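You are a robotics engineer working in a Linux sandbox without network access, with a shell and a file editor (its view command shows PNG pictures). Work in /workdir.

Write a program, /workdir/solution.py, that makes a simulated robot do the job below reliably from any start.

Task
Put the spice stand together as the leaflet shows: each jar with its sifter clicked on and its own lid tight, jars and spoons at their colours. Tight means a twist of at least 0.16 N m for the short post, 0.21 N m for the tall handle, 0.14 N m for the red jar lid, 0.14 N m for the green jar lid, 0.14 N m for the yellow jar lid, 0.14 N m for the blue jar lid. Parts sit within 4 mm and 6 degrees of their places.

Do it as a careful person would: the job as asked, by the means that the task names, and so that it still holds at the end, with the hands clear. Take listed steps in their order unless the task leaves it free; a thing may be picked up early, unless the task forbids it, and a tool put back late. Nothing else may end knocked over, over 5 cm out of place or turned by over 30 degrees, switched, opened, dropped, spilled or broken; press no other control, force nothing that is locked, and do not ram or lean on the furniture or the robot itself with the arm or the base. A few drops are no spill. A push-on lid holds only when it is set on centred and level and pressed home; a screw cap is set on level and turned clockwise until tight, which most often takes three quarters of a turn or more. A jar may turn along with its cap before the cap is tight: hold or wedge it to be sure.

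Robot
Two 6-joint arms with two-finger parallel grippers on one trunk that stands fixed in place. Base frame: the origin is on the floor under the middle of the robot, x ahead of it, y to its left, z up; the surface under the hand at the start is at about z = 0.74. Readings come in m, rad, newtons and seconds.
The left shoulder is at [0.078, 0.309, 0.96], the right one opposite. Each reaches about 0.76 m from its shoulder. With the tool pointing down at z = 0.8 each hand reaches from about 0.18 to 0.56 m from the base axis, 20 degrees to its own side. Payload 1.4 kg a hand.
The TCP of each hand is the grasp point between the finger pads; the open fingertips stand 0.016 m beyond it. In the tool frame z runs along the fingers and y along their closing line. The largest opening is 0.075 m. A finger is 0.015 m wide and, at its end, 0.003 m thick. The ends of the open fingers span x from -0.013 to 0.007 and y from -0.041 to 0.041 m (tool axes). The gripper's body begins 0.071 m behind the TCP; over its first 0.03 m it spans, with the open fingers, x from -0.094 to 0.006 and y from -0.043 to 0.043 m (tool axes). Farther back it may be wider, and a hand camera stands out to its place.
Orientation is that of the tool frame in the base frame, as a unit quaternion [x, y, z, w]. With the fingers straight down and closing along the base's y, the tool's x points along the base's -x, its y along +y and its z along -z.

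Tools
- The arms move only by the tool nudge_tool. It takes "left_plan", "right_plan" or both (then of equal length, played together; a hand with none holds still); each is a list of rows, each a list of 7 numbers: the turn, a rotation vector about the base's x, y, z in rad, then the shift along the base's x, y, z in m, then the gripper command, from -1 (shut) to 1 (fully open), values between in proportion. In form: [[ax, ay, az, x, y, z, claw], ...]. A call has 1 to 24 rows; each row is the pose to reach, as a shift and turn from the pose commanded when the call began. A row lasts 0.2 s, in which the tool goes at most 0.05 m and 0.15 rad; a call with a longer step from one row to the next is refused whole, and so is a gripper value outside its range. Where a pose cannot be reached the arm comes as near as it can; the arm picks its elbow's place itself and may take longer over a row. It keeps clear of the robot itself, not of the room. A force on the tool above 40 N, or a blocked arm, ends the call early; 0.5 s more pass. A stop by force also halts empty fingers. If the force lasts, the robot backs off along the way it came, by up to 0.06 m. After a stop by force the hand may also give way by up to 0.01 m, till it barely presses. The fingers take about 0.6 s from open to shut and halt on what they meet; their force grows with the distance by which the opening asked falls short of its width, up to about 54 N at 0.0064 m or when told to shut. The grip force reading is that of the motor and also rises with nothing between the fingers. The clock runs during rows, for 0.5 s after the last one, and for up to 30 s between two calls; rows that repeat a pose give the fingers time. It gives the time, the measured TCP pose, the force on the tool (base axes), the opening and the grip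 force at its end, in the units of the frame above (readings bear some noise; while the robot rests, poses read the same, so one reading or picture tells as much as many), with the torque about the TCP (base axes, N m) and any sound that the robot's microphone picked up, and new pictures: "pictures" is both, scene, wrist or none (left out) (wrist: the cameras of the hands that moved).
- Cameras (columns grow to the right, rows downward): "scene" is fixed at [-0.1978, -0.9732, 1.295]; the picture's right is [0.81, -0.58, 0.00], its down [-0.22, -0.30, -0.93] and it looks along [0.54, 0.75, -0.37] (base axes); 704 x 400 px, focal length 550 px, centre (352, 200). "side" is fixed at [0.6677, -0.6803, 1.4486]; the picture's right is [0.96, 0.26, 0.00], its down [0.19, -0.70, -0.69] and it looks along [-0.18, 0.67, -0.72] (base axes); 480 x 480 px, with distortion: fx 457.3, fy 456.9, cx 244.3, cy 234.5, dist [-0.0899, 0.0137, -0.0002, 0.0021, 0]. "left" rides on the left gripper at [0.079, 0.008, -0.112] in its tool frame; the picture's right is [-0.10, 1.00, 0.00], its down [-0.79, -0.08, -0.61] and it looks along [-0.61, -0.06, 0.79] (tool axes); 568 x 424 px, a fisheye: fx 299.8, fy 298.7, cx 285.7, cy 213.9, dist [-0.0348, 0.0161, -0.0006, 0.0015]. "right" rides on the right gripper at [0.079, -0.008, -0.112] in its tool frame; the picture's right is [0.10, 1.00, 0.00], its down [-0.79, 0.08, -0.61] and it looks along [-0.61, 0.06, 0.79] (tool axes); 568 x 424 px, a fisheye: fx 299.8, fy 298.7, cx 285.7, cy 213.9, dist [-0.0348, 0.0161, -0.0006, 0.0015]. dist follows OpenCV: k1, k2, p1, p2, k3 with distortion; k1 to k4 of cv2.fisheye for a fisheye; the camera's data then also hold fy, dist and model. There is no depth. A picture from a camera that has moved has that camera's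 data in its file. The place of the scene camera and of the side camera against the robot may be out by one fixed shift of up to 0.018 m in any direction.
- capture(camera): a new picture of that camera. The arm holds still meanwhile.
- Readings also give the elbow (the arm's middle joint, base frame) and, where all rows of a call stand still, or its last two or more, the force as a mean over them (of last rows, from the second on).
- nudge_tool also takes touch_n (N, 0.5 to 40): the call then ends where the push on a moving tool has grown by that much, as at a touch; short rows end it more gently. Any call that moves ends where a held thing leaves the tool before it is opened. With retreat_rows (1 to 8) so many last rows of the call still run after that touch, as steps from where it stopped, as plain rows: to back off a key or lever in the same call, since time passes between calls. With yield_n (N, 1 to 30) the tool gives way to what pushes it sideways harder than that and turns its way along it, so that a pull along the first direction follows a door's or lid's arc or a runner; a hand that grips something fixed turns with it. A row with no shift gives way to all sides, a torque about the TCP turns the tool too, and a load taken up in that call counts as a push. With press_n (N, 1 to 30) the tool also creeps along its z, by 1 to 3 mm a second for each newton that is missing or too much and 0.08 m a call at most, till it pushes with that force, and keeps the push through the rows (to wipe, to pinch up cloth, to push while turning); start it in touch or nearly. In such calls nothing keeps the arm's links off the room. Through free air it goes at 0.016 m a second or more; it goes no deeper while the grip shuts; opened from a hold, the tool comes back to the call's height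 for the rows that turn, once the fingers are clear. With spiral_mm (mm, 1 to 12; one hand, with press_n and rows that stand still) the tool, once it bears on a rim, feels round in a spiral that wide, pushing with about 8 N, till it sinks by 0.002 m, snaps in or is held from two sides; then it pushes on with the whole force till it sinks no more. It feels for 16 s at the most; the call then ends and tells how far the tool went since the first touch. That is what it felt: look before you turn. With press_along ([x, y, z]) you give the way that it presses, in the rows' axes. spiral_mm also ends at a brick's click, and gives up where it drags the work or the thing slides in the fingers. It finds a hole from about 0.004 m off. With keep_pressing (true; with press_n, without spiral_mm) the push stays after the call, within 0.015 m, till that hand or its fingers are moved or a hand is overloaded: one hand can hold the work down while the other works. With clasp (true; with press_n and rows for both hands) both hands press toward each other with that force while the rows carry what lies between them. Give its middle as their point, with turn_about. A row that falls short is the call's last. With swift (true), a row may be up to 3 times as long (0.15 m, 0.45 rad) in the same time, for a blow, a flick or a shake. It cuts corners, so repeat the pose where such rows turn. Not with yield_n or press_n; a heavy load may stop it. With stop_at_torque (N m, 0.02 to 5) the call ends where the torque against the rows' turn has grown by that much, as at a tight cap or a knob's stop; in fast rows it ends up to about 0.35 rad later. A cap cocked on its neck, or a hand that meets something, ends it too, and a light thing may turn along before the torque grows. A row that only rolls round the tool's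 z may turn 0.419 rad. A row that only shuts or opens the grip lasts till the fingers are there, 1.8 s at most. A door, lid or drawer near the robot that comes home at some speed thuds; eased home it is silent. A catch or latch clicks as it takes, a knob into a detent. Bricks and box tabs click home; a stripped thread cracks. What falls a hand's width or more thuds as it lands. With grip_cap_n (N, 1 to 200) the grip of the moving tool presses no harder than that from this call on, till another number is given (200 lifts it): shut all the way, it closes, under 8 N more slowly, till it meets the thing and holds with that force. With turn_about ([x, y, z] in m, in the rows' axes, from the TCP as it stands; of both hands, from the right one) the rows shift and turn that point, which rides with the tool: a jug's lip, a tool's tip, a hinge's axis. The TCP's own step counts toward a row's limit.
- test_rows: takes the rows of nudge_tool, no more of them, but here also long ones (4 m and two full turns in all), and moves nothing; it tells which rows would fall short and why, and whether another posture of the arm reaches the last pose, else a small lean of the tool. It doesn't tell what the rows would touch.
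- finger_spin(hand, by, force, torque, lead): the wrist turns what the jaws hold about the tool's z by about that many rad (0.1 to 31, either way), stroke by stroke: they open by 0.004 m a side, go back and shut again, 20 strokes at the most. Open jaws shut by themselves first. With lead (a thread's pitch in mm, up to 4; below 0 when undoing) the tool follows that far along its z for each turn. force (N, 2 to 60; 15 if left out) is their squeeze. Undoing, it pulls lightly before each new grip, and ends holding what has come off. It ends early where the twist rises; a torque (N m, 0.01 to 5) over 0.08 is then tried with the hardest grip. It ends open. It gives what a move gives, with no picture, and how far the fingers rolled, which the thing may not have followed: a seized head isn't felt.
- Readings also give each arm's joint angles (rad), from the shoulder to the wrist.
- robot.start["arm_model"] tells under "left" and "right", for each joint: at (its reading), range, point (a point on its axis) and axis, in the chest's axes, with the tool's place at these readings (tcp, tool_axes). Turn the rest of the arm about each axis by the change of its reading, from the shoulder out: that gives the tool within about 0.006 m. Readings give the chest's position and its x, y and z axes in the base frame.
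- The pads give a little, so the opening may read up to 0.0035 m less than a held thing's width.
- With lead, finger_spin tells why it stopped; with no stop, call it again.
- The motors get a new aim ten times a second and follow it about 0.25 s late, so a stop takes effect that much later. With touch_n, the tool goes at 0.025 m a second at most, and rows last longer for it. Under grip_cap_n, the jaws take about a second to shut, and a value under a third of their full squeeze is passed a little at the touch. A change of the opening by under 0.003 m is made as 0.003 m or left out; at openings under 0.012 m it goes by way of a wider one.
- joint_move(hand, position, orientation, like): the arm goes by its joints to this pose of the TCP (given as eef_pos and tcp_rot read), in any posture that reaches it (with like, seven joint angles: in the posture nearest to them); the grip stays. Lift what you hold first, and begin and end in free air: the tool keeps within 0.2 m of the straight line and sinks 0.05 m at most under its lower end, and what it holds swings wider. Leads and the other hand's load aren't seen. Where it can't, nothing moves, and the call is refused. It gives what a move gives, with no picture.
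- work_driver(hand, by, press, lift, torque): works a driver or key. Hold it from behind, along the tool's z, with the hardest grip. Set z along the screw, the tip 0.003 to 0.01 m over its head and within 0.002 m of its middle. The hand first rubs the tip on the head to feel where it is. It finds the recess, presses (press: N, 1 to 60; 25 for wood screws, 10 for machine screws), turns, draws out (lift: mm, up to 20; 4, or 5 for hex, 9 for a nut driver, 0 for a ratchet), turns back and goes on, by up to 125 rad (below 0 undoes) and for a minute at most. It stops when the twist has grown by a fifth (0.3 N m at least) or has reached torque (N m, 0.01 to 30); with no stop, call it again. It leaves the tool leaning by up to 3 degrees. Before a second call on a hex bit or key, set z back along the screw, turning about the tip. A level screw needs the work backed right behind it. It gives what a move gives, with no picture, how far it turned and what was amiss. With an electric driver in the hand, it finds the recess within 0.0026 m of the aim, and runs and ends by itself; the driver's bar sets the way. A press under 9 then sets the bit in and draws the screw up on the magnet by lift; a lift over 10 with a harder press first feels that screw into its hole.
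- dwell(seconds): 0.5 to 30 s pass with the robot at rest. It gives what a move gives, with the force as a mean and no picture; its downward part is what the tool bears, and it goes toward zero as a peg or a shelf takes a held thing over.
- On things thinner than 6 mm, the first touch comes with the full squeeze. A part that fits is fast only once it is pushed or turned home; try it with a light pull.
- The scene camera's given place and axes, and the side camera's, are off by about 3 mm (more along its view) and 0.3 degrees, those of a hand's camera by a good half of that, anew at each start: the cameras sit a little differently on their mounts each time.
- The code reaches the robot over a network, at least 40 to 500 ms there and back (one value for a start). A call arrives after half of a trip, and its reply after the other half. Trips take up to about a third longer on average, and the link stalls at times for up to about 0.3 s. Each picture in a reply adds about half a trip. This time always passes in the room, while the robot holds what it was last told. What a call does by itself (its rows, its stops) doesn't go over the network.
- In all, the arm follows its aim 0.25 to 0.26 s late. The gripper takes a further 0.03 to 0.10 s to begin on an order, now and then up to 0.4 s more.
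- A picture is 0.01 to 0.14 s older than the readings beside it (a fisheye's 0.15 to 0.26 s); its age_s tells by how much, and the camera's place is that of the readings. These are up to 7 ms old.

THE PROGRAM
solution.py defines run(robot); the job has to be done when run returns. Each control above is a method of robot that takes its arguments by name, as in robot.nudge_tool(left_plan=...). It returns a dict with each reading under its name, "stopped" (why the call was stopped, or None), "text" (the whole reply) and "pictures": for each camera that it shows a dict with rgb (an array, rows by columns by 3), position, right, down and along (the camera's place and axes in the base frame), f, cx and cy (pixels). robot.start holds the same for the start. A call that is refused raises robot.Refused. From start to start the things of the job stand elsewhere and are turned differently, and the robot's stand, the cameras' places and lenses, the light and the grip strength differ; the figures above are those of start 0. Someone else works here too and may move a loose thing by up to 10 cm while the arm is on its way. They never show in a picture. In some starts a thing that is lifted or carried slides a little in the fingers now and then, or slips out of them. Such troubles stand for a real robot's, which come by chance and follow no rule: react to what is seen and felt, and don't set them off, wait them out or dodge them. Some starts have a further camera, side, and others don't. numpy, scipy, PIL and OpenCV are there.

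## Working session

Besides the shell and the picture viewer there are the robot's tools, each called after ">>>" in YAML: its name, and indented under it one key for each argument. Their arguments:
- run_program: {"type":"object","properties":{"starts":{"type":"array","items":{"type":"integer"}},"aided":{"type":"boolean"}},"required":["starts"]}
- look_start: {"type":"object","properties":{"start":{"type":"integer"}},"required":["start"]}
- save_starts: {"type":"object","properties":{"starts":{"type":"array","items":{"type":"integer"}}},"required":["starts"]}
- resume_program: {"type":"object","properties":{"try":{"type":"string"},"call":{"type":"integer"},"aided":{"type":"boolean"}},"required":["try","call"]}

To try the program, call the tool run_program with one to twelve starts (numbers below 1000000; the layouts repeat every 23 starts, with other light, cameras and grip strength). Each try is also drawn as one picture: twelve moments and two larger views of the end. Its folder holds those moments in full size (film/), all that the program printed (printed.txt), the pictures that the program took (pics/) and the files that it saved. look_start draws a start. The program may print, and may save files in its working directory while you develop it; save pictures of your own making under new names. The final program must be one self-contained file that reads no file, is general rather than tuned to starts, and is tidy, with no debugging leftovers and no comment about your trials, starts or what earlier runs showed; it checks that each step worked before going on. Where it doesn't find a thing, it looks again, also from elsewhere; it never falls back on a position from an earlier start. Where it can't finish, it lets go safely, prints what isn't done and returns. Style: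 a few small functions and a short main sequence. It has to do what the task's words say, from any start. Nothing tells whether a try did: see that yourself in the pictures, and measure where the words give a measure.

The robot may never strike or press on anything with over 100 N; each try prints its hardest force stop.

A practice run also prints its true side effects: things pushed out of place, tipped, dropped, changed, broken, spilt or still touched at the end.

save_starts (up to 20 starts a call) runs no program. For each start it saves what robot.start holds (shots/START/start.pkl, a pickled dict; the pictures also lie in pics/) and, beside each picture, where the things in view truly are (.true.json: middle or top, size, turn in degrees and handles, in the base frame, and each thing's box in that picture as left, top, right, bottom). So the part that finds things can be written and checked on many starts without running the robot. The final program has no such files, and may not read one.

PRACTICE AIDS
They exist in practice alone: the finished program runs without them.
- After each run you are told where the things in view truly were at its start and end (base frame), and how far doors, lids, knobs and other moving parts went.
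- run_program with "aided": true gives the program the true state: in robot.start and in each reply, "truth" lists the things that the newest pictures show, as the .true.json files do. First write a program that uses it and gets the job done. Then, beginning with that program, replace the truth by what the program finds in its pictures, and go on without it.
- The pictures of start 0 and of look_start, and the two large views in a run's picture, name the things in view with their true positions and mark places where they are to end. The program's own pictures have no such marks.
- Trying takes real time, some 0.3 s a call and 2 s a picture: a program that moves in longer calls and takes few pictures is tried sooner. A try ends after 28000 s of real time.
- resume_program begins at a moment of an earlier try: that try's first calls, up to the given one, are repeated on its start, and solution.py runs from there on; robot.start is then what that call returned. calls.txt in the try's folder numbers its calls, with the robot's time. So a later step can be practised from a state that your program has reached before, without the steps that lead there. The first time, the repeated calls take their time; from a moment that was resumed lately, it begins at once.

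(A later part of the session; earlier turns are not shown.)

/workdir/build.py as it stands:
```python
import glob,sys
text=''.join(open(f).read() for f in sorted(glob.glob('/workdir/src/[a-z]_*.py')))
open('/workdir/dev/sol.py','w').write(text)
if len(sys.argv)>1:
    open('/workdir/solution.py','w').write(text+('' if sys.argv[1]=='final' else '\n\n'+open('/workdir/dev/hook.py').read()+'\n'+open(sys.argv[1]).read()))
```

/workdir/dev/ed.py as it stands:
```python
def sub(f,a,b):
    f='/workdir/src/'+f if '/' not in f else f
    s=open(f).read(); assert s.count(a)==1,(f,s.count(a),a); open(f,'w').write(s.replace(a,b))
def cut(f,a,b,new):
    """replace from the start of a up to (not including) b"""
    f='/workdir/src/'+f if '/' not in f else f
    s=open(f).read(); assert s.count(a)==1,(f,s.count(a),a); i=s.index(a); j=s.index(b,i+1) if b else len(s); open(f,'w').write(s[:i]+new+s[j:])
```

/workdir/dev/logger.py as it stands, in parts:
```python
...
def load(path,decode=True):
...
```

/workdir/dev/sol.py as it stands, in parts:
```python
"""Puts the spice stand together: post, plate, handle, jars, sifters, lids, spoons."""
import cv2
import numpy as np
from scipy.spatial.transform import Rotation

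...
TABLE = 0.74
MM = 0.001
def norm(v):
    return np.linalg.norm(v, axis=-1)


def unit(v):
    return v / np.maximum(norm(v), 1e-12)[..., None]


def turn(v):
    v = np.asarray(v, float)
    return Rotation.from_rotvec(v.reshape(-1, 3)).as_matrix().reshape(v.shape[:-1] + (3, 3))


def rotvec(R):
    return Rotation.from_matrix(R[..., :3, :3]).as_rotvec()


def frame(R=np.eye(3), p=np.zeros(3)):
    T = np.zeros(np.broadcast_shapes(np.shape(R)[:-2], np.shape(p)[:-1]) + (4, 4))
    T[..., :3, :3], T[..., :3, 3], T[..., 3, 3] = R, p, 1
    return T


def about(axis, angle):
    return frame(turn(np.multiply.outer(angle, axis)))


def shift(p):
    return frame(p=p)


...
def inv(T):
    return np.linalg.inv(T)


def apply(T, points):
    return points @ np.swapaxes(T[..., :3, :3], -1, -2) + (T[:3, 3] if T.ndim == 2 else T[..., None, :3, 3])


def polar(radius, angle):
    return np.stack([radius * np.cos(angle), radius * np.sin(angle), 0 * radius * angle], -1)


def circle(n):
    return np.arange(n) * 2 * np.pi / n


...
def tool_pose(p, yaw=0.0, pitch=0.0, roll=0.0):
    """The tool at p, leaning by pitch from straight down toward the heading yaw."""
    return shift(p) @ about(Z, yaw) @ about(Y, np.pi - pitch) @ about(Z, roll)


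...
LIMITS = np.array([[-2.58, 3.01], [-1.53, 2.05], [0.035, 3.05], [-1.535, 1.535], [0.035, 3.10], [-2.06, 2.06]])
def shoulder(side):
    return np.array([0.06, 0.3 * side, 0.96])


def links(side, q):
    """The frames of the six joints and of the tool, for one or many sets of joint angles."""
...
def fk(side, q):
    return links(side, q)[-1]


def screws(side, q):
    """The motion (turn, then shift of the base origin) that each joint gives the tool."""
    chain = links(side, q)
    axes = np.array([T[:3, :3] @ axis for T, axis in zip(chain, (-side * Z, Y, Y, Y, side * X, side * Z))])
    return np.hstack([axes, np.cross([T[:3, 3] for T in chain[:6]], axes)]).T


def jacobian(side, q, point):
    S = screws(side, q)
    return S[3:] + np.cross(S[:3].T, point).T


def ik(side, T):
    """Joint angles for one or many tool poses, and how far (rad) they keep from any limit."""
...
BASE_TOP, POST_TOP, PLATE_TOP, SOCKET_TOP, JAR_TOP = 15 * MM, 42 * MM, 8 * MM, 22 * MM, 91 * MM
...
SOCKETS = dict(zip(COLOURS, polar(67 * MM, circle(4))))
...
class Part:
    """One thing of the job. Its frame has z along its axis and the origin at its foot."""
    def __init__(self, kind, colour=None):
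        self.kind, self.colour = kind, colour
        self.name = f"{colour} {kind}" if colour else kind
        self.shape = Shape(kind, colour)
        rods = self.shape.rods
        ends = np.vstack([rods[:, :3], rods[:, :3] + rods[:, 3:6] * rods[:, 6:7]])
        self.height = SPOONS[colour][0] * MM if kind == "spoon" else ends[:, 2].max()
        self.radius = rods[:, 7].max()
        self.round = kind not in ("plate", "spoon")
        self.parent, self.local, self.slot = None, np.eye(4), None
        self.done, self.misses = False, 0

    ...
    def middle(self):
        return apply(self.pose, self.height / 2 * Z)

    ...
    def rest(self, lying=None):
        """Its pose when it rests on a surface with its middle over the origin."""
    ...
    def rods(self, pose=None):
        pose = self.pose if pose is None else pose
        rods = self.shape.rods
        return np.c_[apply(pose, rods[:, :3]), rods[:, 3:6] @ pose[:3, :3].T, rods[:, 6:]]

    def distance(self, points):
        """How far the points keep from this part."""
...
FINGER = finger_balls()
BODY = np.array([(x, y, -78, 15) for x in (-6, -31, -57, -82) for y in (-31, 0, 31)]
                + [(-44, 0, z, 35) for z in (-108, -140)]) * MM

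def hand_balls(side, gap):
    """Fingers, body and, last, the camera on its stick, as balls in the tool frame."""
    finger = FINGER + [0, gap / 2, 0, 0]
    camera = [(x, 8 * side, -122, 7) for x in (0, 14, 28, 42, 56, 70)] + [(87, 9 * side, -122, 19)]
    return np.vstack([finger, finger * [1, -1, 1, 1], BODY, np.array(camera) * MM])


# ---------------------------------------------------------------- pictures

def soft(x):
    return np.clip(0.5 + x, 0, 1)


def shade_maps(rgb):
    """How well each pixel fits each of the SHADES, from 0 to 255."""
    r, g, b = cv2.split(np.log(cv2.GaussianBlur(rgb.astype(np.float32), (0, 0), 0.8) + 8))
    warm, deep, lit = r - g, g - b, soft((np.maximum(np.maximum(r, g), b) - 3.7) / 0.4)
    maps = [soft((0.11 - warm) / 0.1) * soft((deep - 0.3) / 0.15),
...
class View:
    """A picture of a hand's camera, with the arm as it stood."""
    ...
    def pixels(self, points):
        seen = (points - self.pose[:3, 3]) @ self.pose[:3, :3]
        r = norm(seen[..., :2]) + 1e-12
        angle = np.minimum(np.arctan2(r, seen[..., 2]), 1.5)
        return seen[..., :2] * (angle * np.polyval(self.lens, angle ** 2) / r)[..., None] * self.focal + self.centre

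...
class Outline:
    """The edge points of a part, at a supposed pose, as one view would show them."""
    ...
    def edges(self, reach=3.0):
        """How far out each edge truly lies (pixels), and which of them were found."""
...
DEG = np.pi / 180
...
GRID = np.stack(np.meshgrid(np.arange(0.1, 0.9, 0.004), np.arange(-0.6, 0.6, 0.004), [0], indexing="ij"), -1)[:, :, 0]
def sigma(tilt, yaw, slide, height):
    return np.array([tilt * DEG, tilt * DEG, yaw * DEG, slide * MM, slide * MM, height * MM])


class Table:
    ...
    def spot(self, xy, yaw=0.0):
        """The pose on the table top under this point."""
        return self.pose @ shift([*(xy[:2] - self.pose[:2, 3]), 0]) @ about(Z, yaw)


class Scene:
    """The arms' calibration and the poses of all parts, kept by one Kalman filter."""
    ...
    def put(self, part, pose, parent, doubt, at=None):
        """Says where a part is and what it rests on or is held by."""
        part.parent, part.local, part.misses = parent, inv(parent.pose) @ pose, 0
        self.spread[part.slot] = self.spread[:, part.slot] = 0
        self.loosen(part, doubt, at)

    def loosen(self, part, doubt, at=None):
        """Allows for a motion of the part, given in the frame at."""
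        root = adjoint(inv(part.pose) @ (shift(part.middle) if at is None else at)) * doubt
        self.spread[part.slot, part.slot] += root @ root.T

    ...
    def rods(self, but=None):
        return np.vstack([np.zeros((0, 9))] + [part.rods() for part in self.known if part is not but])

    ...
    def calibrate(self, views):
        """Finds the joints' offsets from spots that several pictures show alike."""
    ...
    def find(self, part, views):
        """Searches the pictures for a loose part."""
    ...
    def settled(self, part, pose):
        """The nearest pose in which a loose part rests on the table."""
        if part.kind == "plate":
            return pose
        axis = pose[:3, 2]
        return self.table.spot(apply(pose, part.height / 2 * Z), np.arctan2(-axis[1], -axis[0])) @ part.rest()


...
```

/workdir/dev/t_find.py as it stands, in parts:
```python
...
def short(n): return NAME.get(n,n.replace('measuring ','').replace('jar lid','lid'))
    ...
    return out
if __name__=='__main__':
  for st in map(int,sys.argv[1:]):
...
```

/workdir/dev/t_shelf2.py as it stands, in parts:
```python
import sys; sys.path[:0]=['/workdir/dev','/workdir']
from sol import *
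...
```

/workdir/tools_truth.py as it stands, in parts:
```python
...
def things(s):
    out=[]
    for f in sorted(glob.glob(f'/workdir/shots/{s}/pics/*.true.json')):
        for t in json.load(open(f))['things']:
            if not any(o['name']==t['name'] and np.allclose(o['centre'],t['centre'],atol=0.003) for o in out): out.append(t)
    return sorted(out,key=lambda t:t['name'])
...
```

```bash
cd /workdir
cat > src/e_arm.py <<'EOF'


# ---------------------------------------------------------------- moving an arm

STIFFNESS = np.array([80, 80, 80, 10, 10, 10.0])    # N m per rad between a joint and its aim
DRAG = np.array([4, 14, 10, 9, 8, 6]) / 1000        # rad by which a moving joint trails its aim
OPEN = 75 * MM


class Trouble(Exception):
    """A step did not go as planned."""


def stride(A, B):
    """The way from one pose to another, in the longest rows that the robot takes."""
    return np.maximum(norm(B[..., :3, 3] - A[..., :3, 3]) / 0.045, norm(rotvec(inv(A) @ B)) / 0.135)


def between(A, B, count):
    """Poses on the straight line from A to B."""
    share = np.arange(1, count + 1)[:, None] / count
    return frame(A[:3, :3] @ turn(share * rotvec(inv(A) @ B)), A[:3, 3] + share * (B - A)[:3, 3])


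class Arm:
    """One arm. Its readings q differ from the true joint angles by the calibration in error."""
    parent = None

    def __init__(self, robot, hand):
        self.robot, self.hand, self.side = robot, hand, 1 if hand == "left" else -1
        self.error, self.lean, self.seen_at = np.zeros(30), np.zeros(6), np.full(6, 9.0)
        self.q, self.bias, self.opening, self.load = None, np.zeros(6), OPEN, None
        self.read(robot.start)
        self.aim = self.q

    def read(self, reply):
        q = np.delete(reply[self.hand + "_joint angles"], 2)
        point = fk(self.side, q)[:3, 3]
        J = jacobian(self.side, q, point)
        q = q + J.T @ np.linalg.solve(J @ J.T + 0.15 ** 2 * np.eye(3), reply[self.hand + "_eef_pos"] - point)
        if self.q is not None:
            self.lean = np.clip(self.lean + (q - self.q) / 0.004, -1, 1)
        self.q, self.gap, self.reply = q, reply[self.hand + "_finger_gap"], reply

    def fade(self, q):
        return np.exp(-norm(q - self.seen_at) / 0.4)

    def slack(self, q, lean):
        lever = jacobian(self.side, q, apply(fk(self.side, q), np.array([-0.04, 0, -0.1])))[2]
        return np.hstack([np.eye(6), np.diag(lever), np.diag(lean), np.eye(6) * self.fade(q)])

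    def true(self, q):
        return q + self.slack(q, self.lean) @ self.error[:24]

    @property
    def pose(self):
        return fk(self.side, self.true(self.q))

    def reading(self, pose):
        """The joint readings at which the tool truly has this pose."""
        q = ik(self.side, pose)[0]
        return 2 * q - self.true(q)

    def reset(self):
        """In free air: makes sure of what the joints aim at."""
        pose = fk(self.side, self.q)
        try:
            self.read(self.robot.joint_move(hand=self.hand, position=pose[:3, 3].tolist(),
                                            orientation=Rotation.from_matrix(pose[:3, :3]).as_quat().tolist(),
                                            like=np.insert(self.q, 2, 0).tolist()))
            self.aim = ik(self.side, pose)[0]
        except self.robot.Refused:
            self.aim = self.q

    def send(self, aims, openings=None, pictures="none", **options):
        """Plays the joints' aims as rows. Gives the reason for a stop, if there was one."""
        rows, last = [], self.aim
        for q, opening in zip(aims, [self.opening] * len(aims) if openings is None else openings):
            count = int(1.1 * stride(fk(self.side, last), fk(self.side, q)) + 1)
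            rows += [[*step, 2 * opening / OPEN - 1] for step in np.linspace(last, q, count + 1)[1:]]
            last, self.opening = q, opening
        for batch in np.array_split(rows, (len(rows) + 23) // 24):
            start, poses = fk(self.side, self.aim), fk(self.side, batch[:, :6])
            plan = np.c_[rotvec(poses[:, :3, :3] @ start[:3, :3].T), (poses - start)[:, :3, 3], batch[:, 6]]
            self.read(self.robot.nudge_tool(**{self.hand + "_plan": plan.tolist()}, pictures=pictures, **options))
            if self.reply["stopped"]:
                return self.reply["stopped"]
            self.aim = batch[-1, :6]
        return None

    def aims(self, path, pace, wrench=np.zeros(6)):
        """Aims that lead the joints along a path: they run ahead by the friction and by what a wrench takes."""
        aims, last = [], self.q
        for q in path:
            lead = DRAG * np.clip((q - last) / 0.001, -1, 1) + screws(self.side, q).T @ wrench / STIFFNESS
            count = int(stride(fk(self.side, last), fk(self.side, q)) / pace + 1)
            aims += list(np.linspace(last, q, count + 1)[1:] + lead + self.bias)
            last = q
        return aims

    def drive(self, path, pace=0.8):
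        """Goes through free air along joint readings, and learns by how much it falls short."""
        aims = self.aims(path, pace)
        if self.send(aims + aims[-1:]):
            self.reset()
            raise Trouble(f"the {self.hand} arm was stopped")
        self.bias = np.clip(self.bias + 0.4 * (path[-1] - self.q), -0.04, 0.04)

    def line(self, pose, step=0.4):
        start = self.pose
        return [self.reading(T) for T in between(start, pose, int(stride(start, pose) / step + 1))]

    def glide(self, pose, pace=0.5):
        self.drive(self.line(pose), pace)

    def settle(self, pose, point=np.zeros(3), within=0.8 * MM):
        """Glides to a pose, and tries again till a point of the tool frame stands where it should."""
        for _ in range(6):
            self.glide(pose, 0.3)
            if norm((apply(self.pose, point) - apply(pose, point)) * [1, 1, 0.4]) < within:
                break

    def push(self, poses, force, torque=np.zeros(3), pace=0.2, **options):
        """Goes through poses in touch with something, bearing on it with a force at the TCP and a torque."""
        aims = []
        for q, pose in zip(self.aims([self.reading(T) for T in poses], 99), poses):
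            wrench = np.r_[torque + np.cross(pose[:3, 3], force), force]
            aims.append(q + screws(self.side, q).T @ wrench / STIFFNESS)
        count = int(stride(fk(self.side, self.aim), fk(self.side, aims[0])) / pace + 1)
        return self.send([*np.linspace(self.aim, aims[0], count + 1)[1:], *aims[1:], aims[-1]], **options)

    def relax(self):
        """Stops bearing on anything."""
        self.send([self.q + self.bias] * 2)

    def jaws(self, opening, force=None):
        self.opening = opening
        self.send([self.aim] * 3, **({"grip_cap_n": force} if force else {}))

    def picture(self):
        self.send([self.aim], pictures="wrist")
        return View(self, self.reply["pictures"][self.hand])
EOF
python3 - <<'EOF'
import sys; sys.path.insert(0,'/workdir/dev')
from ed import *
sub('e_arm.py','''    def aims(self, path, pace, wrench=np.zeros(6)):
        """Aims that lead the joints along a path: they run ahead by the friction and by what a wrench takes."""
        aims, last = [], self.q
        for q in path:
            lead = DRAG * np.clip((q - last) / 0.001, -1, 1) + screws(self.side, q).T @ wrench / STIFFNESS
''','''    def aims(self, path, pace):
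        """Aims that lead the joints along a path, ahead of them by their friction."""
        aims, last = [], self.q
        for q in path:
            lead = DRAG * np.clip((q - last) / 0.001, -1, 1)
''')
EOF
ls src dev | head -50
```

```text
dev:
D0.pkl
D1.pkl
__pycache__
core.py
ed.py
exp.py
kin.py
logger.py
measure0.py
measure1.py
measure2.py
measure3.py
p1.pkl
sol.py
t_cache.py
t_find.py
t_map.py
t_servo.py
t_servo2.py
t_servo3.py
t_servo4.py
t_shape.py
t_shelf.py
t_shelf2.py
t_wood.py
t_wood2.py
vis0.py

src:
a_geometry.py
b_parts.py
c_vision.py
d_scene.py
e_arm.py
```

```bash
cd /workdir && python3 - <<'EOF'
import sys; sys.path.insert(0,'/workdir/dev')
from ed import *
cut('b_parts.py','def hand_balls(side, gap):',None,'''def hand_balls(side, gap):
    """Fingers, body and, last, the camera on its stick, as balls in the tool frame, for one or many openings."""
    camera = [(x, 8 * side, -122, 7) for x in (0, 14, 28, 42, 56, 70)] + [(87, 9 * side, -122, 19)]
    balls = np.vstack([FINGER, FINGER * [1, -1, 1, 1], BODY, np.array(camera) * MM])
    travel = np.repeat([0.5, -0.5, 0], [len(FINGER), len(FINGER), len(BODY) + len(camera)])
    return balls + np.multiply.outer(gap, np.outer(travel, [0, 1, 0, 0]))


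def arm_balls(side, q, gap):
    """Centres and radii of hand, wrist and forearm, with a margin that grows away from the TCP."""
    chain, hand = links(side, q), hand_balls(side, gap)
    elbow, wrist, knuckle = (chain[k][..., :3, 3] for k in (2, 3, 4))
    limb = np.stack([knuckle, wrist, 0.75 * wrist + 0.25 * elbow, (wrist + elbow) / 2], -2)
    shut = hand_balls(side, 0)
    radii = np.r_[shut[:, 3] + 0.03 * np.maximum(norm(shut[:, :3]) - 0.02, 0), np.full(4, 0.04)]
    return np.concatenate([apply(chain[6], hand[..., :3]), limb], -2), radii
''')
sub('a_geometry.py','''import cv2
import numpy as np
from scipy.spatial.transform''','''from collections import namedtuple
from functools import cache

import cv2
import numpy as np
from scipy.spatial import ConvexHull
from scipy.spatial.transform''')
sub('b_parts.py','''        self.round = kind not in ("plate", "spoon")
''','''        self.reach = norm(self.shape.skin - self.height / 2 * Z).max()
        self.round = kind not in ("plate", "spoon")
''')
sub('d_scene.py','''        part.parent, part.local, part.misses = parent, inv(parent.pose) @ pose, 0
''','''        part.parent, part.local, part.misses = parent, inv(parent.pose) @ pose, 0
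''')
EOF
cat > src/f_plan.py <<'EOF'


# ---------------------------------------------------------------- planning

SHELF_FRONT, SHELF_TOP = 0.16, 0.86      # the robot's own stand
AROUND = (0, 15, 30, 42, 53, 65, 77, 90, 105, 120, 135)
GRIPS = {   # places along the axis as (height, radius, cost), the tool's tilts, depths of the pads, grip force
    "base": ([(22, 2.8, 0)], (0, 15, 30, 42), (12,), 50),
    "post": ([(12, 13.5, 0.3), (22, 13.5, 0), (32, 13.5, 0), (53, 3, 1.5)], AROUND, (15, 9, 3), 40),
    "handle": ([(7, 11, 1.5), (36, 7.4, 0.2), (46, 7.4, 0), (56, 7.3, 0), (84, 15, 0)], AROUND, (13, 8, 3), 40),
    "plate": ([(16, 9.7, 0)], (0, 12, 24, 36, 46), (11,), 45),
    "jar": ([(64, 23, 0), (86, 18, 0.6)], (0, 12, 24, 35, 45, 55), (11, 6), 30),
    "sifter": ([(5, 18.5, 0)], (0, 10, 20, 30, 40), (13.5, 12), 25),
    "lid": ([(12, 22.9, 0)], (0, 10, 20, 30, 40, 48), (14, 11, 8), 35),
    "spoon": ([(36, 5.25, 0.8), (46, 5.25, 0.3), (56, 5.25, 0)], (55, 63, 70, 77, 90), (13, 11), 25)}
SPINS = about(Z, circle(24))
PLAY = 5 * MM        # the least room beside each open finger
Grips = namedtuple("Grips", "tools widths costs points")
Move = namedtuple("Move", "arm part grip tool goal")


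@cache
def grips(kind, colour):
    """The ways to hold a part: tool poses in its frame, by grip and by spin about the gripped axis."""
    part, (places, tilts, depths, _) = Part(kind, colour), GRIPS[kind]
    part.parent = namedtuple("Origin", "pose")(np.eye(4))
    rows = []
    for centre in SOCKETS.values() if kind == "plate" else [np.zeros(3)]:
        for height, radius, cost in places:
            for tilt in sorted({*tilts, *(-t for t in tilts)}):
                for depth in depths:
                    point = centre + height * MM * Z
                    tools = shift(point) @ SPINS @ tool_pose(np.zeros(3), 0, tilt * DEG) @ shift(-depth * MM * Z)
                    balls = hand_balls(0, 2 * radius * MM)
                    gap = (part.distance(apply(tools, balls[:, :3])) - balls[:, 3]).min(1)
                    costs = np.where(gap > -0.4 * MM, cost + 0.004 * depth ** 2, np.inf)
                    if np.isfinite(costs).any():
                        rows.append((tools, 2 * radius * MM, costs, point))
    return Grips(*map(np.array, zip(*rows)))


class Planner:
    """Finds holds, free spots and ways that keep the arms clear of everything."""

    def __init__(self, scene):
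        self.scene, self.hull = scene, np.array([[0, 0, -1.0]])

    def mark_out(self):
        """Takes the patch of table on which the parts lie as the only one known to be free."""
        points = np.vstack([apply(part.pose, part.shape.skin) for part in self.scene.known])
        self.hull = ConvexHull(cv2.approxPolyDP(cv2.convexHull(points[:, :2].astype(np.float32)), 0.004, True)[:, 0]).equations

    def beyond(self, points):
        return points[..., :2] @ self.hull[:, :2].T + self.hull[:, 2]

    def fixed_gap(self, arm, centres, radii):
        """How far balls keep from the table, from what may stand around the patch, and from the robot."""
        height, beyond = centres[..., 2] - self.scene.table.pose[2, 3], self.beyond(centres) - 0.025
        slope = (height[..., None] - 1.7 * beyond) / 2
        around = np.where(self.hull[:, 0] > 0.35, slope, np.maximum(slope, height[..., None] - 0.045)).min(-1)
        shelf = np.maximum(centres[..., 0] - SHELF_FRONT, centres[..., 2] - SHELF_TOP) - 0.005
        other = norm(centres - [0.22, -0.34 * arm.side, 1.08]) - 0.14
        return (np.min([np.where(beyond.max(-1) > 0, around, 1), height, shelf, other], 0) - radii).min(-1)

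    @staticmethod
    def part_gaps(parts, centres, radii):
        """How far balls keep from each of the parts, up to 25 mm."""
        gaps = np.full((*centres.shape[:-2], len(parts)), 0.025)
        low, high = centres.min(-2) - 0.07, centres.max(-2) + 0.07
        for k, part in enumerate(parts):
            close = ((low < part.middle + part.reach) & (high > part.middle - part.reach)).all(-1)
            points = centres[close]
            near = norm(points - part.middle) < part.reach + radii + 0.025
            gap = np.full(near.shape, np.inf)
            gap[near] = part.distance(points[near])
            gaps[close, k] = np.minimum((gap - radii).min(-1), 0.025)
        return gaps

    def gap(self, arm, q, opening, skip=None):
        """How far the arm and its load keep from everything."""
        centres, radii = arm_balls(arm.side, q, opening)
        if arm.load:
            skin = apply(fk(arm.side, q) @ arm.load.local, arm.load.shape.skin)
            centres, radii = np.concatenate([centres, skin], -2), np.r_[radii, np.zeros(skin.shape[-2])]
        parts = [part for part in self.scene.known if part not in (arm.load, skip)]
        return np.minimum(self.fixed_gap(arm, centres, radii), self.part_gaps(parts, centres, radii).min(-1, initial=1))

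    def rate(self, arm, part, tools, widths, rise):
        """The cost of having the hand on a part at these tool poses, and which loose parts are in the way."""
        ways = np.stack([tools, tools @ shift(-0.025 * Z), tools @ shift(-0.06 * Z), shift(rise * Z) @ tools], 1)
        q, spare = ik(arm.side, ways)
        others = [other for other in self.scene.known if other is not part]
        costs, blocked = np.full(len(tools), np.inf), np.zeros((len(tools), len(others)), bool)
        ok = np.flatnonzero(spare.min(1) > 0.07)
        shut = self.fixed_gap(arm, *arm_balls(arm.side, q[ok, 0], widths[ok]))
        ok = ok[shut > -0.3 * MM]
        centres, radii = arm_balls(arm.side, q[ok], widths[ok, None] + 2 * PLAY)
        body = slice(2 * len(FINGER), None)
        fixed = self.fixed_gap(arm, centres[..., body, :], radii[body]).min(1)
        gaps = self.part_gaps(others, centres, radii).min(1)
        loose = np.array([not other.done and other.kind not in ("base", "plate") for other in others])
        blocked[ok] = (gaps < 0.5 * MM) & loose
        least = np.minimum(fixed, np.where(blocked[ok], 1, gaps).min(1))
        costs[ok] = (np.where(least > 0.5 * MM, 0, np.inf) + np.maximum(1 - least / 0.008, 0) ** 2
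                     + 5 * blocked[ok].sum(1) + 6 * np.maximum(0.3 - spare[ok].min(1), 0)
                     + 0.8 * (1 + tools[ok, 2, 2]) + 4 * tools[ok, 2, 1] ** 2)
        return costs, [[others[k] for k in np.flatnonzero(row)] for row in blocked]

    def holds(self, part, pose, rise=0.03):
        """The cost of each arm, grip and spin on a part at this pose."""
        ways = grips(part.kind, part.colour)
        costs = np.full((2, *ways.costs.shape), np.inf)
        grip, spin = np.nonzero(np.isfinite(ways.costs))
        for k, arm in enumerate(self.scene.arms):
            costs[k, grip, spin] = self.rate(arm, part, pose @ ways.tools[grip, spin], ways.widths[grip], rise)[0]
        return costs + ways.costs / 2

    def spots(self, part, avoid, count=5):
        """Poses in which a part could wait on the table."""
        points = GRID[::3, ::3].reshape(-1, 3) + self.scene.table.pose[2, 3] * Z
        size = part.reach if part.kind in ("post", "handle", "spoon") else part.radius
        points = points[self.beyond(points).max(-1) < -0.7 * size]
        room = np.full(len(points), 0.06 + size)
        for other in self.scene.known:
            if other is not part:
                room = np.minimum(room, other.distance(points + np.clip(other.middle[2] - points[0, 2], 0, 1) * Z))
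        for centre, radius in avoid:
            room = np.minimum(room, norm((points - centre)[:, :2]) - radius)
        reach = np.min([norm((points - shoulder(side))[:, :2]) for side in (1, -1)], 0)
        merit = np.where(room > size + 0.006, room - 0.4 * np.maximum(np.abs(reach - 0.4) - 0.06, 0), -1)
        poses = []
        while merit.max() > -1 and count:
            point, count = points[merit.argmax()], count - 1
            merit[norm(points - point) < 0.06] = -1
            if part.kind != "spoon":
                poses.append(self.scene.table.spot(point) @ part.rest(False))
            if part.kind in ("post", "handle", "spoon"):
                poses += [self.scene.table.spot(point, yaw) @ part.rest(True) for yaw in circle(6) + 0.2 * count]
        return poses

    def route(self, part, goals, rise, avoid):
        """The cheapest chain of picks and set-downs that brings a part to one of the goals."""
        def node(pose, rise=0.03):
            costs = self.holds(part, pose, rise)
            free = part.round or (part.kind == "spoon" and pose[2, 2] > 0.7)
            return pose, costs, np.broadcast_to(costs.min(2, keepdims=True), costs.shape) if free else costs

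        def cheapest(chains):
            return min(chains, key=lambda chain: sum(2 + (a[2] + b[2]).min() for a, b in zip(chain, chain[1:])))

        def cost(chain):
            return sum(2 + (a[2] + b[2]).min() for a, b in zip(chain, chain[1:]))

        first, ends = node(part.pose), [node(goal, rise) for goal in goals]
        chain = cheapest([[first, end] for end in ends])
        if cost(chain) > 4.5 + first[1].min() + min(end[1].min() for end in ends):
            stops = [node(pose) for pose in self.spots(part, avoid)]
            tails = [cheapest([[stop, end] for end in ends]) for stop in stops]
            tails += [cheapest([[stop, *tail] for tail in tails]) for stop in stops]
            chain = cheapest([chain] + [[first, *tail] for tail in tails])
        if not np.isfinite(cost(chain)):
            return []
        moves, ways = [], grips(part.kind, part.colour)
        for a, b in zip(chain, chain[1:]):
            arm, grip, spin = np.unravel_index((a[1] + b[2]).argmin(), a[1].shape)
            last = b[1][arm, grip].argmin() if b[1] is not b[2] else spin
            moves.append((Move(self.scene.arms[arm], part, grip, ways.tools[grip, spin], b[0]),
                          np.stack([a[0] @ ways.tools[grip, spin], b[0] @ ways.tools[grip, last]])))
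        return moves

    def clearing(self, blocker, avoid, depth):
        """The next move that takes a part out of the way."""
        spots = self.spots(blocker, avoid, 3 if blocker.lying else 6)
        return self.next_move(blocker, spots, 0.03, avoid, depth + 1) if spots and depth < 2 else None

    def next_move(self, part, goals, rise, avoid=(), depth=0):
        """The first move on a part's way to one of the goals: its own, or that of a part in the way."""
        base = self.scene.base
        avoid = [*avoid, (base.middle, base.radius + 0.015)]
        moves, blockers = self.route(part, goals, rise, avoid), []
        for move, tools in moves:
            width = grips(part.kind, part.colour).widths[move.grip]
            blockers += sum(self.rate(move.arm, part, tools, np.full(2, width), rise)[1], [])
            centres, radii = arm_balls(move.arm.side, ik(move.arm.side, np.vstack([tools, tools @ shift(-0.06 * Z)]))[0], OPEN)
            avoid += [(c, r) for row in centres for c, r in zip(row, radii) if c[2] - r < TABLE + JAR_TOP + 0.01]
            avoid.append((apply(move.goal, part.height / 2 * Z), part.reach))
        if blockers:
            return self.clearing(blockers[0], avoid, depth)
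        return moves[0][0] if moves else None

    def way(self, arm, end):
        """Joint readings that lead over everything to those at the end."""
        def raised(q, height):
            low, high = LIMITS.T + [[0.06], [-0.06]]
            return np.clip(ik(arm.side, shift(height * Z) @ fk(arm.side, q))[0], low + [0, 0, 0.3, 0, 0, 0], high)

        def slack(corners):
            poses = fk(arm.side, np.array(corners))
            counts = (3 * stride(poses[:-1], poses[1:]) + 2).astype(int)
            path = np.vstack([np.linspace(a, b, n) for a, b, n in zip(corners, corners[1:], counts)])
            gaps = self.gap(arm, path + arm.true(end) - end, arm.gap if arm.load else arm.opening)
            poses = fk(arm.side, path)
            gone = 0.006 * np.r_[0, np.cumsum(stride(poses[:-1], poses[1:]))]
            needed = np.minimum(0.018, np.minimum(gaps[0] + gone, gaps[-1] + gone[-1] - gone) - 0.002)
            return (gaps - needed).min()

        best, most = None, -0.008
        heights = (0, 0.03, 0.06, 0.1, 0.14, 0.19, 0.25)
        for via in ([], [ik(arm.side, tool_pose([0.33, 0.2 * arm.side, 1.04], -0.35 * arm.side, 0.3))[0]]):
            for up, down in sorted(((a, b) for a in heights for b in heights), key=sum):
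                corners = [raised(arm.q, up)] * (up > 0) + via + [raised(end, down)] * (down > 0) + [end]
                spare = slack([arm.q, *corners])
                if spare >= 0:
                    return corners
                if spare > most:
                    best, most = corners, spare
        if best is None:
            raise Trouble(f"no free way for the {arm.hand} arm")
        return best
EOF
cat > dev/t_plan.py <<'EOF'
import sys,time; sys.path[:0]=['/workdir/dev','/workdir']
from sol import *
from tools_truth import things,start
from t_find import short
class R:
    def __init__(s,st): s.start=st
def truth_scene(s,flip=(0,0)):
    """a scene from the truth; lids/sifters that the truth leaves out are taken from the cached finds if there are any"""
    S=start(s); arms=[Arm(R(S),h) for h in('left','right')]; sc=Scene(arms)
    th=things(s); base=[t for t in th if 'base' in t['name']][0]
    for t in th:
        n=short(t['name']); p=[p for p in sc.all if p.name==n and not p.parent][0]; yaw=np.radians(t['yaw']); c=np.array(t['centre'])
        if p.kind=='spoon':
            yaw+=np.pi/2
            if polar(1,yaw)@(c-base['centre'])<0: yaw+=np.pi
        if p.kind=='handle': yaw+=np.pi/2+np.pi*flip[1]
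        if p.kind=='post': yaw+=np.pi*flip[0]
        sc.put(p,sc.table.spot(c,yaw)@shift(12*MM*Z*(p.kind=='plate'))@p.rest(),sc.table,sigma(0,0,0,0))
    pl=Planner(sc)
    # stand-ins for the two lids at the right
    d=polar(1,np.radians(base['yaw']+90)); side=np.array([d[1],-d[0],0])
    for p,off in ((sc.lids[1],(-.12,.25)),(sc.lids[2],(-.02,.26))):
        for k in range(20):
            c=base['centre']+d*off[0]+side*(off[1]+.005*k)
            if min(o.distance(np.array([[c[0],c[1],.75]]))[0] for o in sc.known)>.04: break
        sc.put(p,sc.table.spot(c),sc.table,sigma(0,0,0,0))
    pl.mark_out(); return sc,pl
def describe(m):
    g=grips(m.part.kind,m.part.colour); T=m.part.pose@m.tool
    return '%s %s h%.0f tilt%.0f pitch%.0f incl%.0f -> %s %s'%(m.arm.hand[0],m.part.name,g.points[m.grip][2]*1e3,np.degrees(np.arccos(-m.tool[2,2]))*np.sign(m.tool[2,0]),np.degrees(np.arccos(-T[2,2])),np.degrees(np.arcsin(abs(T[2,1]))),'up' if m.goal[2,2]>.7 else 'lying',m.goal[:2,3].round(2))
def simulate(sc,pl,part,goals,rise):
    out=[]
    for k in range(8):
        m=pl.next_move(part,goals,rise)
        if m is None: out.append('STUCK'); return out
        out.append(describe(m)); sc.put(m.part,m.goal,sc.table,sigma(0,0,0,0))
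        if m.part is part and any(m.goal is g for g in goals): part.done=True; return out
    return out+['LOOP']
if __name__=='__main__':
    for s in map(int,sys.argv[1:]):
        sc,pl=truth_scene(s); t0=time.time()
        print(s,*simulate(sc,pl,sc.post,[sc.base.pose@shift(BASE_TOP*Z)],.03),'%.1fs'%(time.time()-t0),sep=' | ')
EOF
python3 build.py && python3 dev/t_plan.py 0 1 2 4 20 22
```

```text
0 | r post h12 tilt-90 pitch45 incl45 -> lying [ 0.37 -0.16] | l post h32 tilt42 pitch48 incl0 -> up [ 0.5  -0.07] | 5.4s
1 | r post h32 tilt-105 pitch33 incl30 -> lying [ 0.5  -0.28] | r post h32 tilt-65 pitch25 incl0 -> up [ 0.53 -0.09] | 4.8s
2 | r post h22 tilt105 pitch47 incl45 -> lying [ 0.4  -0.03] | r post h32 tilt53 pitch37 incl0 -> up [ 0.51 -0.08] | 3.9s
4 | l blue jar h64 tilt-55 pitch55 incl0 -> up [0.56 0.24] | r post h53 tilt53 pitch66 incl60 -> up [0.46 0.02] | 1.4s
20 | r yellow jar h64 tilt-45 pitch45 incl0 -> up [ 0.51 -0.25] | r post h53 tilt53 pitch66 incl60 -> up [ 0.46 -0.03] | 1.0s
22 | l post h32 tilt42 pitch48 incl0 -> up [ 0.38 -0.1 ] | 0.5s
```

```bash
cd /workdir && cat > src/g_hands.py <<'EOF'


# ---------------------------------------------------------------- looking and handling

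PARK = (0.24, 0.34, 1.0, 0, 0, 0)       # x, y to the arm's own side, z, heading from outward, pitch, roll
LOOKOUTS = [(0.28, 0.20, 1.00, 0, 0, 0), (0.38, 0.29, 1.02, 0, 0.35, 0.5), (0.48, 0.22, 1.00, 0, 0.55, -0.4),
            (0.48, 0.08, 0.99, 0, 0.5, 0.3), (0.37, 0.03, 0.98, -0.5, 0.35, -0.3), (0.27, 0.06, 0.99, 0, 0.05, 0.9),
            (0.38, 0.16, 0.97, 1.0, 0.35, 0), (0.38, 0.16, 0.97, -0.8, 0.3, -0.6)]
EVIDENCE = {"sifter": 0.34, "spoon": 0.3}


def lookout(arm, x, y, z, yaw, pitch, roll):
    heading = np.arctan2(y - 0.3, x - 0.06) + yaw
    return tool_pose([x, arm.side * y, z], arm.side * heading, pitch, arm.side * roll)


class Cell:
    """The two arms, what they know of the table, and what they can do on it."""

    def __init__(self, robot):
        self.arms = [Arm(robot, hand) for hand in ("left", "right")]
        self.scene = Scene(self.arms)
        self.planner = Planner(self.scene)

    def survey(self):
        """Looks the table over with both hands, calibrates the arms and finds the parts."""
        scene, views = self.scene, []
        for arm in self.arms:
            arm.reset()
            arm.drive([arm.reading(lookout(arm, *PARK))])
        for arm in self.arms:
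            for place in LOOKOUTS:
                arm.drive([arm.reading(lookout(arm, *place))])
                views.append(arm.picture())
            arm.drive([arm.reading(lookout(arm, *PARK))])
        scene.calibrate(views)
        for part in scene.all:
            if part is scene.spoons[0]:
                for view in views:
                    scene.absorb(view)
            if scene.find(part, views) < EVIDENCE.get(part.kind, 0.2):
                part.parent = None
        self.planner.mark_out()

    def travel(self, arm, pose):
        """Takes a hand to a pose by a free way, with the other arm out of it."""
        for other in self.arms:
            parked = lookout(other, *PARK)
            if other is not arm and stride(other.pose, parked) > 1:
                other.drive(np.repeat(self.planner.way(other, other.reading(parked)), 2, 0)[:-1])
        arm.drive(np.repeat(self.planner.way(arm, arm.reading(pose)), 2, 0)[:-1], 0.6 if arm.load else 0.8)

    def look(self, arm, part=None):
        """Takes in a picture. Gives the share of this part's edges that are where they should be."""
        if arm.load:
            self.scene.loosen(arm.load, np.r_[np.array([0.2, 1.5, 0.2]) * DEG, 1 * MM, 0.1 * MM, 1 * MM], arm.pose)
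        support = self.scene.absorb(arm.picture(), part)
        for seen, share in support.items():
            seen.misses = 0 if share >= 0.5 else seen.misses + 1
        return support.get(part, 0)

    def opening(self, arm, part, tool, width):
        """The widest useful opening that keeps the fingers off the neighbours."""
        others = [other for other in self.scene.known if other is not part]
        q = ik(arm.side, tool @ shift(np.outer([0, -0.02, -0.04], Z)))[0]
        for play in (0.012, 0.008):
            gaps = self.planner.part_gaps(others, *arm_balls(arm.side, q, min(width + 2 * play, OPEN)))
            if gaps.min() > 3 * MM:
                return min(width + 2 * play, OPEN)
        return width + 2 * PLAY

    def reach_for(self, arm, part, tool, width):
        """Brings the open fingers round a part, looking at it on the way."""
        opening = self.opening(arm, part, part.pose @ tool, width)
        slant = (part.pose @ tool)[2, 1]
        aside = shift(np.clip(2 * slant, -1, 1) * ((opening - width) / 2 - 1.5 * MM) * Y)
        arm.opening = opening
        self.travel(arm, part.pose @ tool @ aside @ shift(-0.06 * Z))
        seen = self.look(arm, part)
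        arm.glide(part.pose @ tool @ aside @ shift(-0.025 * Z))
        if max(seen, self.look(arm, part)) < 0.5:
            part.misses = 9
            arm.glide(arm.pose @ shift(-0.035 * Z))
            raise Trouble(f"the {part.name} is not where it was")
        arm.settle(part.pose @ tool @ aside, within=1.2 * MM)
        if abs(slant) > 0.15:
            aims = arm.aims([arm.reading(T) for T in between(arm.pose, part.pose @ tool, 4)], 99)
            arm.send(aims, np.linspace(opening, width, 5)[1:])

    def pick(self, move):
        """Takes a part and lifts it."""
        arm, part, scene = move.arm, move.part, self.scene
        ways = grips(part.kind, part.colour)
        width, point = ways.widths[move.grip], ways.points[move.grip]
        self.reach_for(arm, part, move.tool, width)
        arm.jaws(0, GRIPS[part.kind][3])
        if not -4.5 * MM < arm.gap - width < 3 * MM:
            part.misses = 9
            self.let_go(arm, width)
            raise Trouble(f"the fingers missed the {part.name}")
        local = inv(arm.pose) @ part.pose
        axis, point = local[:3, 2], apply(local, point)
        square = frame(turn(np.cross(axis, unit(axis * [1, 0, 1]))))
        local = shift(point * [1, 0, 1]) @ square @ shift(-point) @ local
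        scene.put(part, arm.pose @ local, arm, np.r_[np.array([1, 4, 1]) * DEG, 2 * MM, 0.3 * MM, 2 * MM],
                  arm.pose @ shift(point))
        if not part.round:
            scene.loosen(part, sigma(0, 5, 0, 0), part.pose @ shift(ways.points[move.grip]))
        arm.load, arm.width = part, width
        arm.glide(shift(0.03 * Z) @ arm.pose, 0.3)
        self.check_load(arm)

    def check_load(self, arm):
        """Measures how a part sits in the fingers, and notices if it has left them."""
        part = arm.load
        if arm.gap > arm.width - 5 * MM:
            if self.look(arm, part) >= 0.5:
                return
            self.scene.loosen(part, np.r_[np.array([2, 12, 2]) * DEG, 5 * MM, 0.5 * MM, 5 * MM], arm.pose)
            self.look(arm, part)
            return
        arm.load, part.parent = None, None
        raise Trouble(f"the {part.name} has left the fingers")

    def let_go(self, arm, width):
        """Opens the fingers and draws them back."""
        arm.jaws(min(width + 2 * PLAY, OPEN))
        arm.load, arm.bias = None, arm.bias * 0
        arm.glide(arm.pose @ shift(-0.05 * Z), 0.3)

    def spin_for(self, arm, goal, rise, tools=None):
        """The tool pose, in the goal's frame, in which the held part is best brought there."""
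        part = arm.load
        spins = SPINS if part.round or (part.kind == "spoon" and goal[2, 2] > 0.7) else about(Z, np.arange(-1, 2) * 0.1)
        tools = spins @ inv(part.local)
        costs, blockers = self.planner.rate(arm, part, goal @ tools, np.full(len(tools), arm.width), rise)
        costs[[bool(b) for b in blockers]] = np.inf
        if not np.isfinite(costs.min()):
            raise Trouble(f"the {part.name} cannot be put there as it is held")
        return tools[costs.argmin()]

    @staticmethod
    def fitted(arm, tool):
        """The tool pose nearest to this one that puts the held part exactly on the goal's axis."""
        D = tool @ arm.load.local
        return about(Z, np.arctan2(D[1, 0] - D[0, 1], D[0, 0] + D[1, 1])) @ inv(arm.load.local)

    def set_down(self, arm, goal):
        """Puts the held part on the table."""
        part, scene = arm.load, self.scene
        tool = self.spin_for(arm, goal, 0.03)
        self.travel(arm, shift(0.03 * Z) @ goal @ self.fitted(arm, tool))
        self.check_load(arm)
        goal = shift((scene.table.spot(goal[:3, 3]) @ part.rest(goal[2, 2] < 0.7) - goal)[2, 3] * Z) @ goal
        arm.glide(shift(0.004 * Z) @ goal @ self.fitted(arm, tool), 0.3)
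        arm.push([shift(-0.001 * Z) @ goal @ self.fitted(arm, tool)], -2.0 * Z)
        arm.relax()
        pose = scene.table.spot(part.middle) @ part.rest(False) if goal[2, 2] > 0.7 else scene.settled(part, part.pose)
        scene.put(part, pose, scene.table, sigma(0.2, 5, 3, 0.2))
        self.let_go(arm, arm.width)
        if self.look(arm, part) < 0.5:
            part.misses = 9
EOF
cat > dev/hook.py <<'EOF'
"""development only: logging, overlays, checkpoints"""
import os,pickle,time,sys
import sol
from sol import *
cv2.setNumThreads(1)
np.set_printoptions(precision=1,suppress=True,linewidth=200)
class Counted:
    def __init__(s,robot,n=0): s._r=robot; s.Refused=robot.Refused; s.start=robot.start; s.n=n; s.last=robot.start; s.truth=robot.start.get('truth'); s.t=robot.start['time_s']
    def __getattr__(s,name):
        if name.startswith('_'): raise AttributeError(name)
        def call(**kw):
            r=getattr(s._r,name)(**kw); s.n+=1; s.last=r; s.t=r.get('time_s',s.t)
            if r.get('truth') and r.get('pictures'): s.truth=r['truth']
            extra=[l for l in r['text'].split('\n') if l and not l.startswith(('left_','right_','chest','time_s','left j','right j')) and 'picture' not in l and 'camera' not in l]
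            if extra or r['stopped']: log('  robot:',r['stopped'] or '',*[l[:200] for l in extra if l not in str(r['stopped'])])
            return r
        return call
ROBOT=None
def log(*a): print(f'[{ROBOT.n} {ROBOT.t:.0f}s]',*a,flush=True)
def overlay(sc,v,sup,zoom=1.5):
    im=cv2.resize(v.rgb[...,::-1],None,fx=zoom,fy=zoom,interpolation=cv2.INTER_CUBIC)
    for p in sup:
        o=Outline(v,p,p.pose,sc.rods(but=p))
        if not len(o): continue
        off,f=o.edges()
        for u,g in zip(o.pixels,f&(abs(off)<1.3)): cv2.circle(im,tuple(((u+.5)*zoom*8-4).astype(int).tolist()),7,(255,255,0) if g else (255,0,255),-1,shift=3)
        cv2.putText(im,'%.2f'%sup[p],tuple((o.pixels.mean(0)*zoom).astype(int).tolist()),0,.4,(0,0,0),1)
    return im
_absorb=Scene.absorb
def absorb(self,view,first=None):
    before=first.pose if first is not None and first.parent else None
    sup=_absorb(self,view,first); os.makedirs('v',exist_ok=True)
    if first is not None or VERBOSE:
        im=overlay(self,view,sup); cv2.putText(im,f'{ROBOT.n} {first.name if first else ""}',(5,20),0,.7,(0,0,255),2)
        cv2.imwrite(f'v/{ROBOT.n:04d}.jpg',im,[1,85])
        if first is not None: log('  look',first.name,'%.2f'%sup.get(first,-1),'moved',(first.pose-before)[:3,3]*1e3,'%.1fdeg'%np.degrees(np.arccos(min(1,first.pose[:3,2]@before[:3,2]))),'low:',*[f'{p.name} {s:.2f}' for p,s in sup.items() if s<.5 and p is not first])
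    return sup
VERBOSE=False
Scene.absorb=absorb
def checkpoint(cell,tag):
    keep=[(a.robot,a.reply) for a in cell.arms]
    for a in cell.arms: a.robot=a.reply=None
    pickle.dump((cell,ROBOT.n),open(f'ck_{tag}.pkl','wb'))
    for a,(r,p) in zip(cell.arms,keep): a.robot,a.reply=r,p
    log('CHECKPOINT',tag)
def begin(robot,ck=None):
    global ROBOT
    if ck:
        cell,n=pickle.load(open(f'/workdir/runs/{ck}.pkl','rb')); ROBOT=Counted(robot,n)
        for a in cell.arms: a.robot=ROBOT; a.read(robot.start)
        return cell
    ROBOT=Counted(robot); return Cell(ROBOT)
def truth(name):
    return [t for t in (ROBOT.truth or []) if name in t['name']]
def describe(m):
    g=grips(m.part.kind,m.part.colour); T=m.part.pose@m.tool
    return '%s %s h%.0f tilt%.0f pitch%.0f incl%.0f -> %s %s'%(m.arm.hand[0],m.part.name,g.points[m.grip][2]*1e3,np.degrees(np.arccos(-m.tool[2,2]))*np.sign(m.tool[2,0]),np.degrees(np.arccos(-T[2,2])),np.degrees(np.arcsin(abs(T[2,1]))),'up' if m.goal[2,2]>.7 else 'lying',m.goal[:2,3].round(2).tolist())
EOF
cat > dev/sheet.py <<'EOF'
import sys,glob,cv2,numpy as np
# sheet.py run first last [cols] [scale]
run,a,b=sys.argv[1],int(sys.argv[2]),int(sys.argv[3]); cols=int(sys.argv[4]) if len(sys.argv)>4 else 3; sc=float(sys.argv[5]) if len(sys.argv)>5 else .6
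ims=[cv2.resize(cv2.imread(f),None,fx=sc,fy=sc,interpolation=cv2.INTER_AREA) for f in sorted(glob.glob(f'/workdir/runs/{run}/v/*.jpg')) if a<=int(f[-8:-4])<=b][:16]
ims+=[ims[0]*0]*(-len(ims)%cols)
cv2.imwrite('/workdir/pics/sheet.jpg',np.vstack([np.hstack(ims[i:i+cols]) for i in range(0,len(ims),cols)]))
EOF
cat > solution.py <<'EOF'
import sys; sys.path.insert(0,'/workdir/dev')
from hook import *
import hook
def run(robot):
    c=begin(robot); c.survey(); sc=c.scene
    for p in sc.all: log(p.name,p.middle.round(3).tolist() if p.parent else None)
    checkpoint(c,'survey')
    # drag the base by its stud
    goal=shift([-.09,-.005,0])@sc.base.pose
    m=c.planner.next_move(sc.base,[goal],0.03); log(describe(m)); arm=m.arm
    c.reach_for(arm,sc.base,m.tool,.0056); arm.jaws(0,50); log('gap',arm.gap)
    local=inv(arm.pose)@sc.base.pose; T0=arm.pose; T1=shift([-.09,-.005,0])@T0
    for k,F in enumerate((0,3,5,7)):
        arm.push(between(arm.pose,shift(np.array([-.09,-.005,0])*(k+1)/4)@T0,4),F*unit(np.array([-.09,-.005,0])))
        log('drag',F,(arm.pose-T0)[:3,3]*1e3,arm.reply[arm.hand+'_force'],(arm.aim-arm.q)*1e3)
    arm.relax(); sc.put(sc.base,sc.table.spot((arm.pose@local)[:3,3]),sc.table,sigma(.1,0,4,.2)); c.let_go(arm,.0056); c.look(arm,sc.base)
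    checkpoint(c,'base'); sc.base.done=True
    seat=lambda:sc.base.pose@shift(BASE_TOP*Z)
    for k in range(5):
        g=seat(); m=c.planner.next_move(sc.post,[g],.03); log(describe(m)); c.pick(m); log('gap',m.arm.gap)
        if m.goal is g: break
        c.set_down(m.arm,m.goal)
    checkpoint(c,'post')
EOF
python3 build.py
```

```text
(no output)
```

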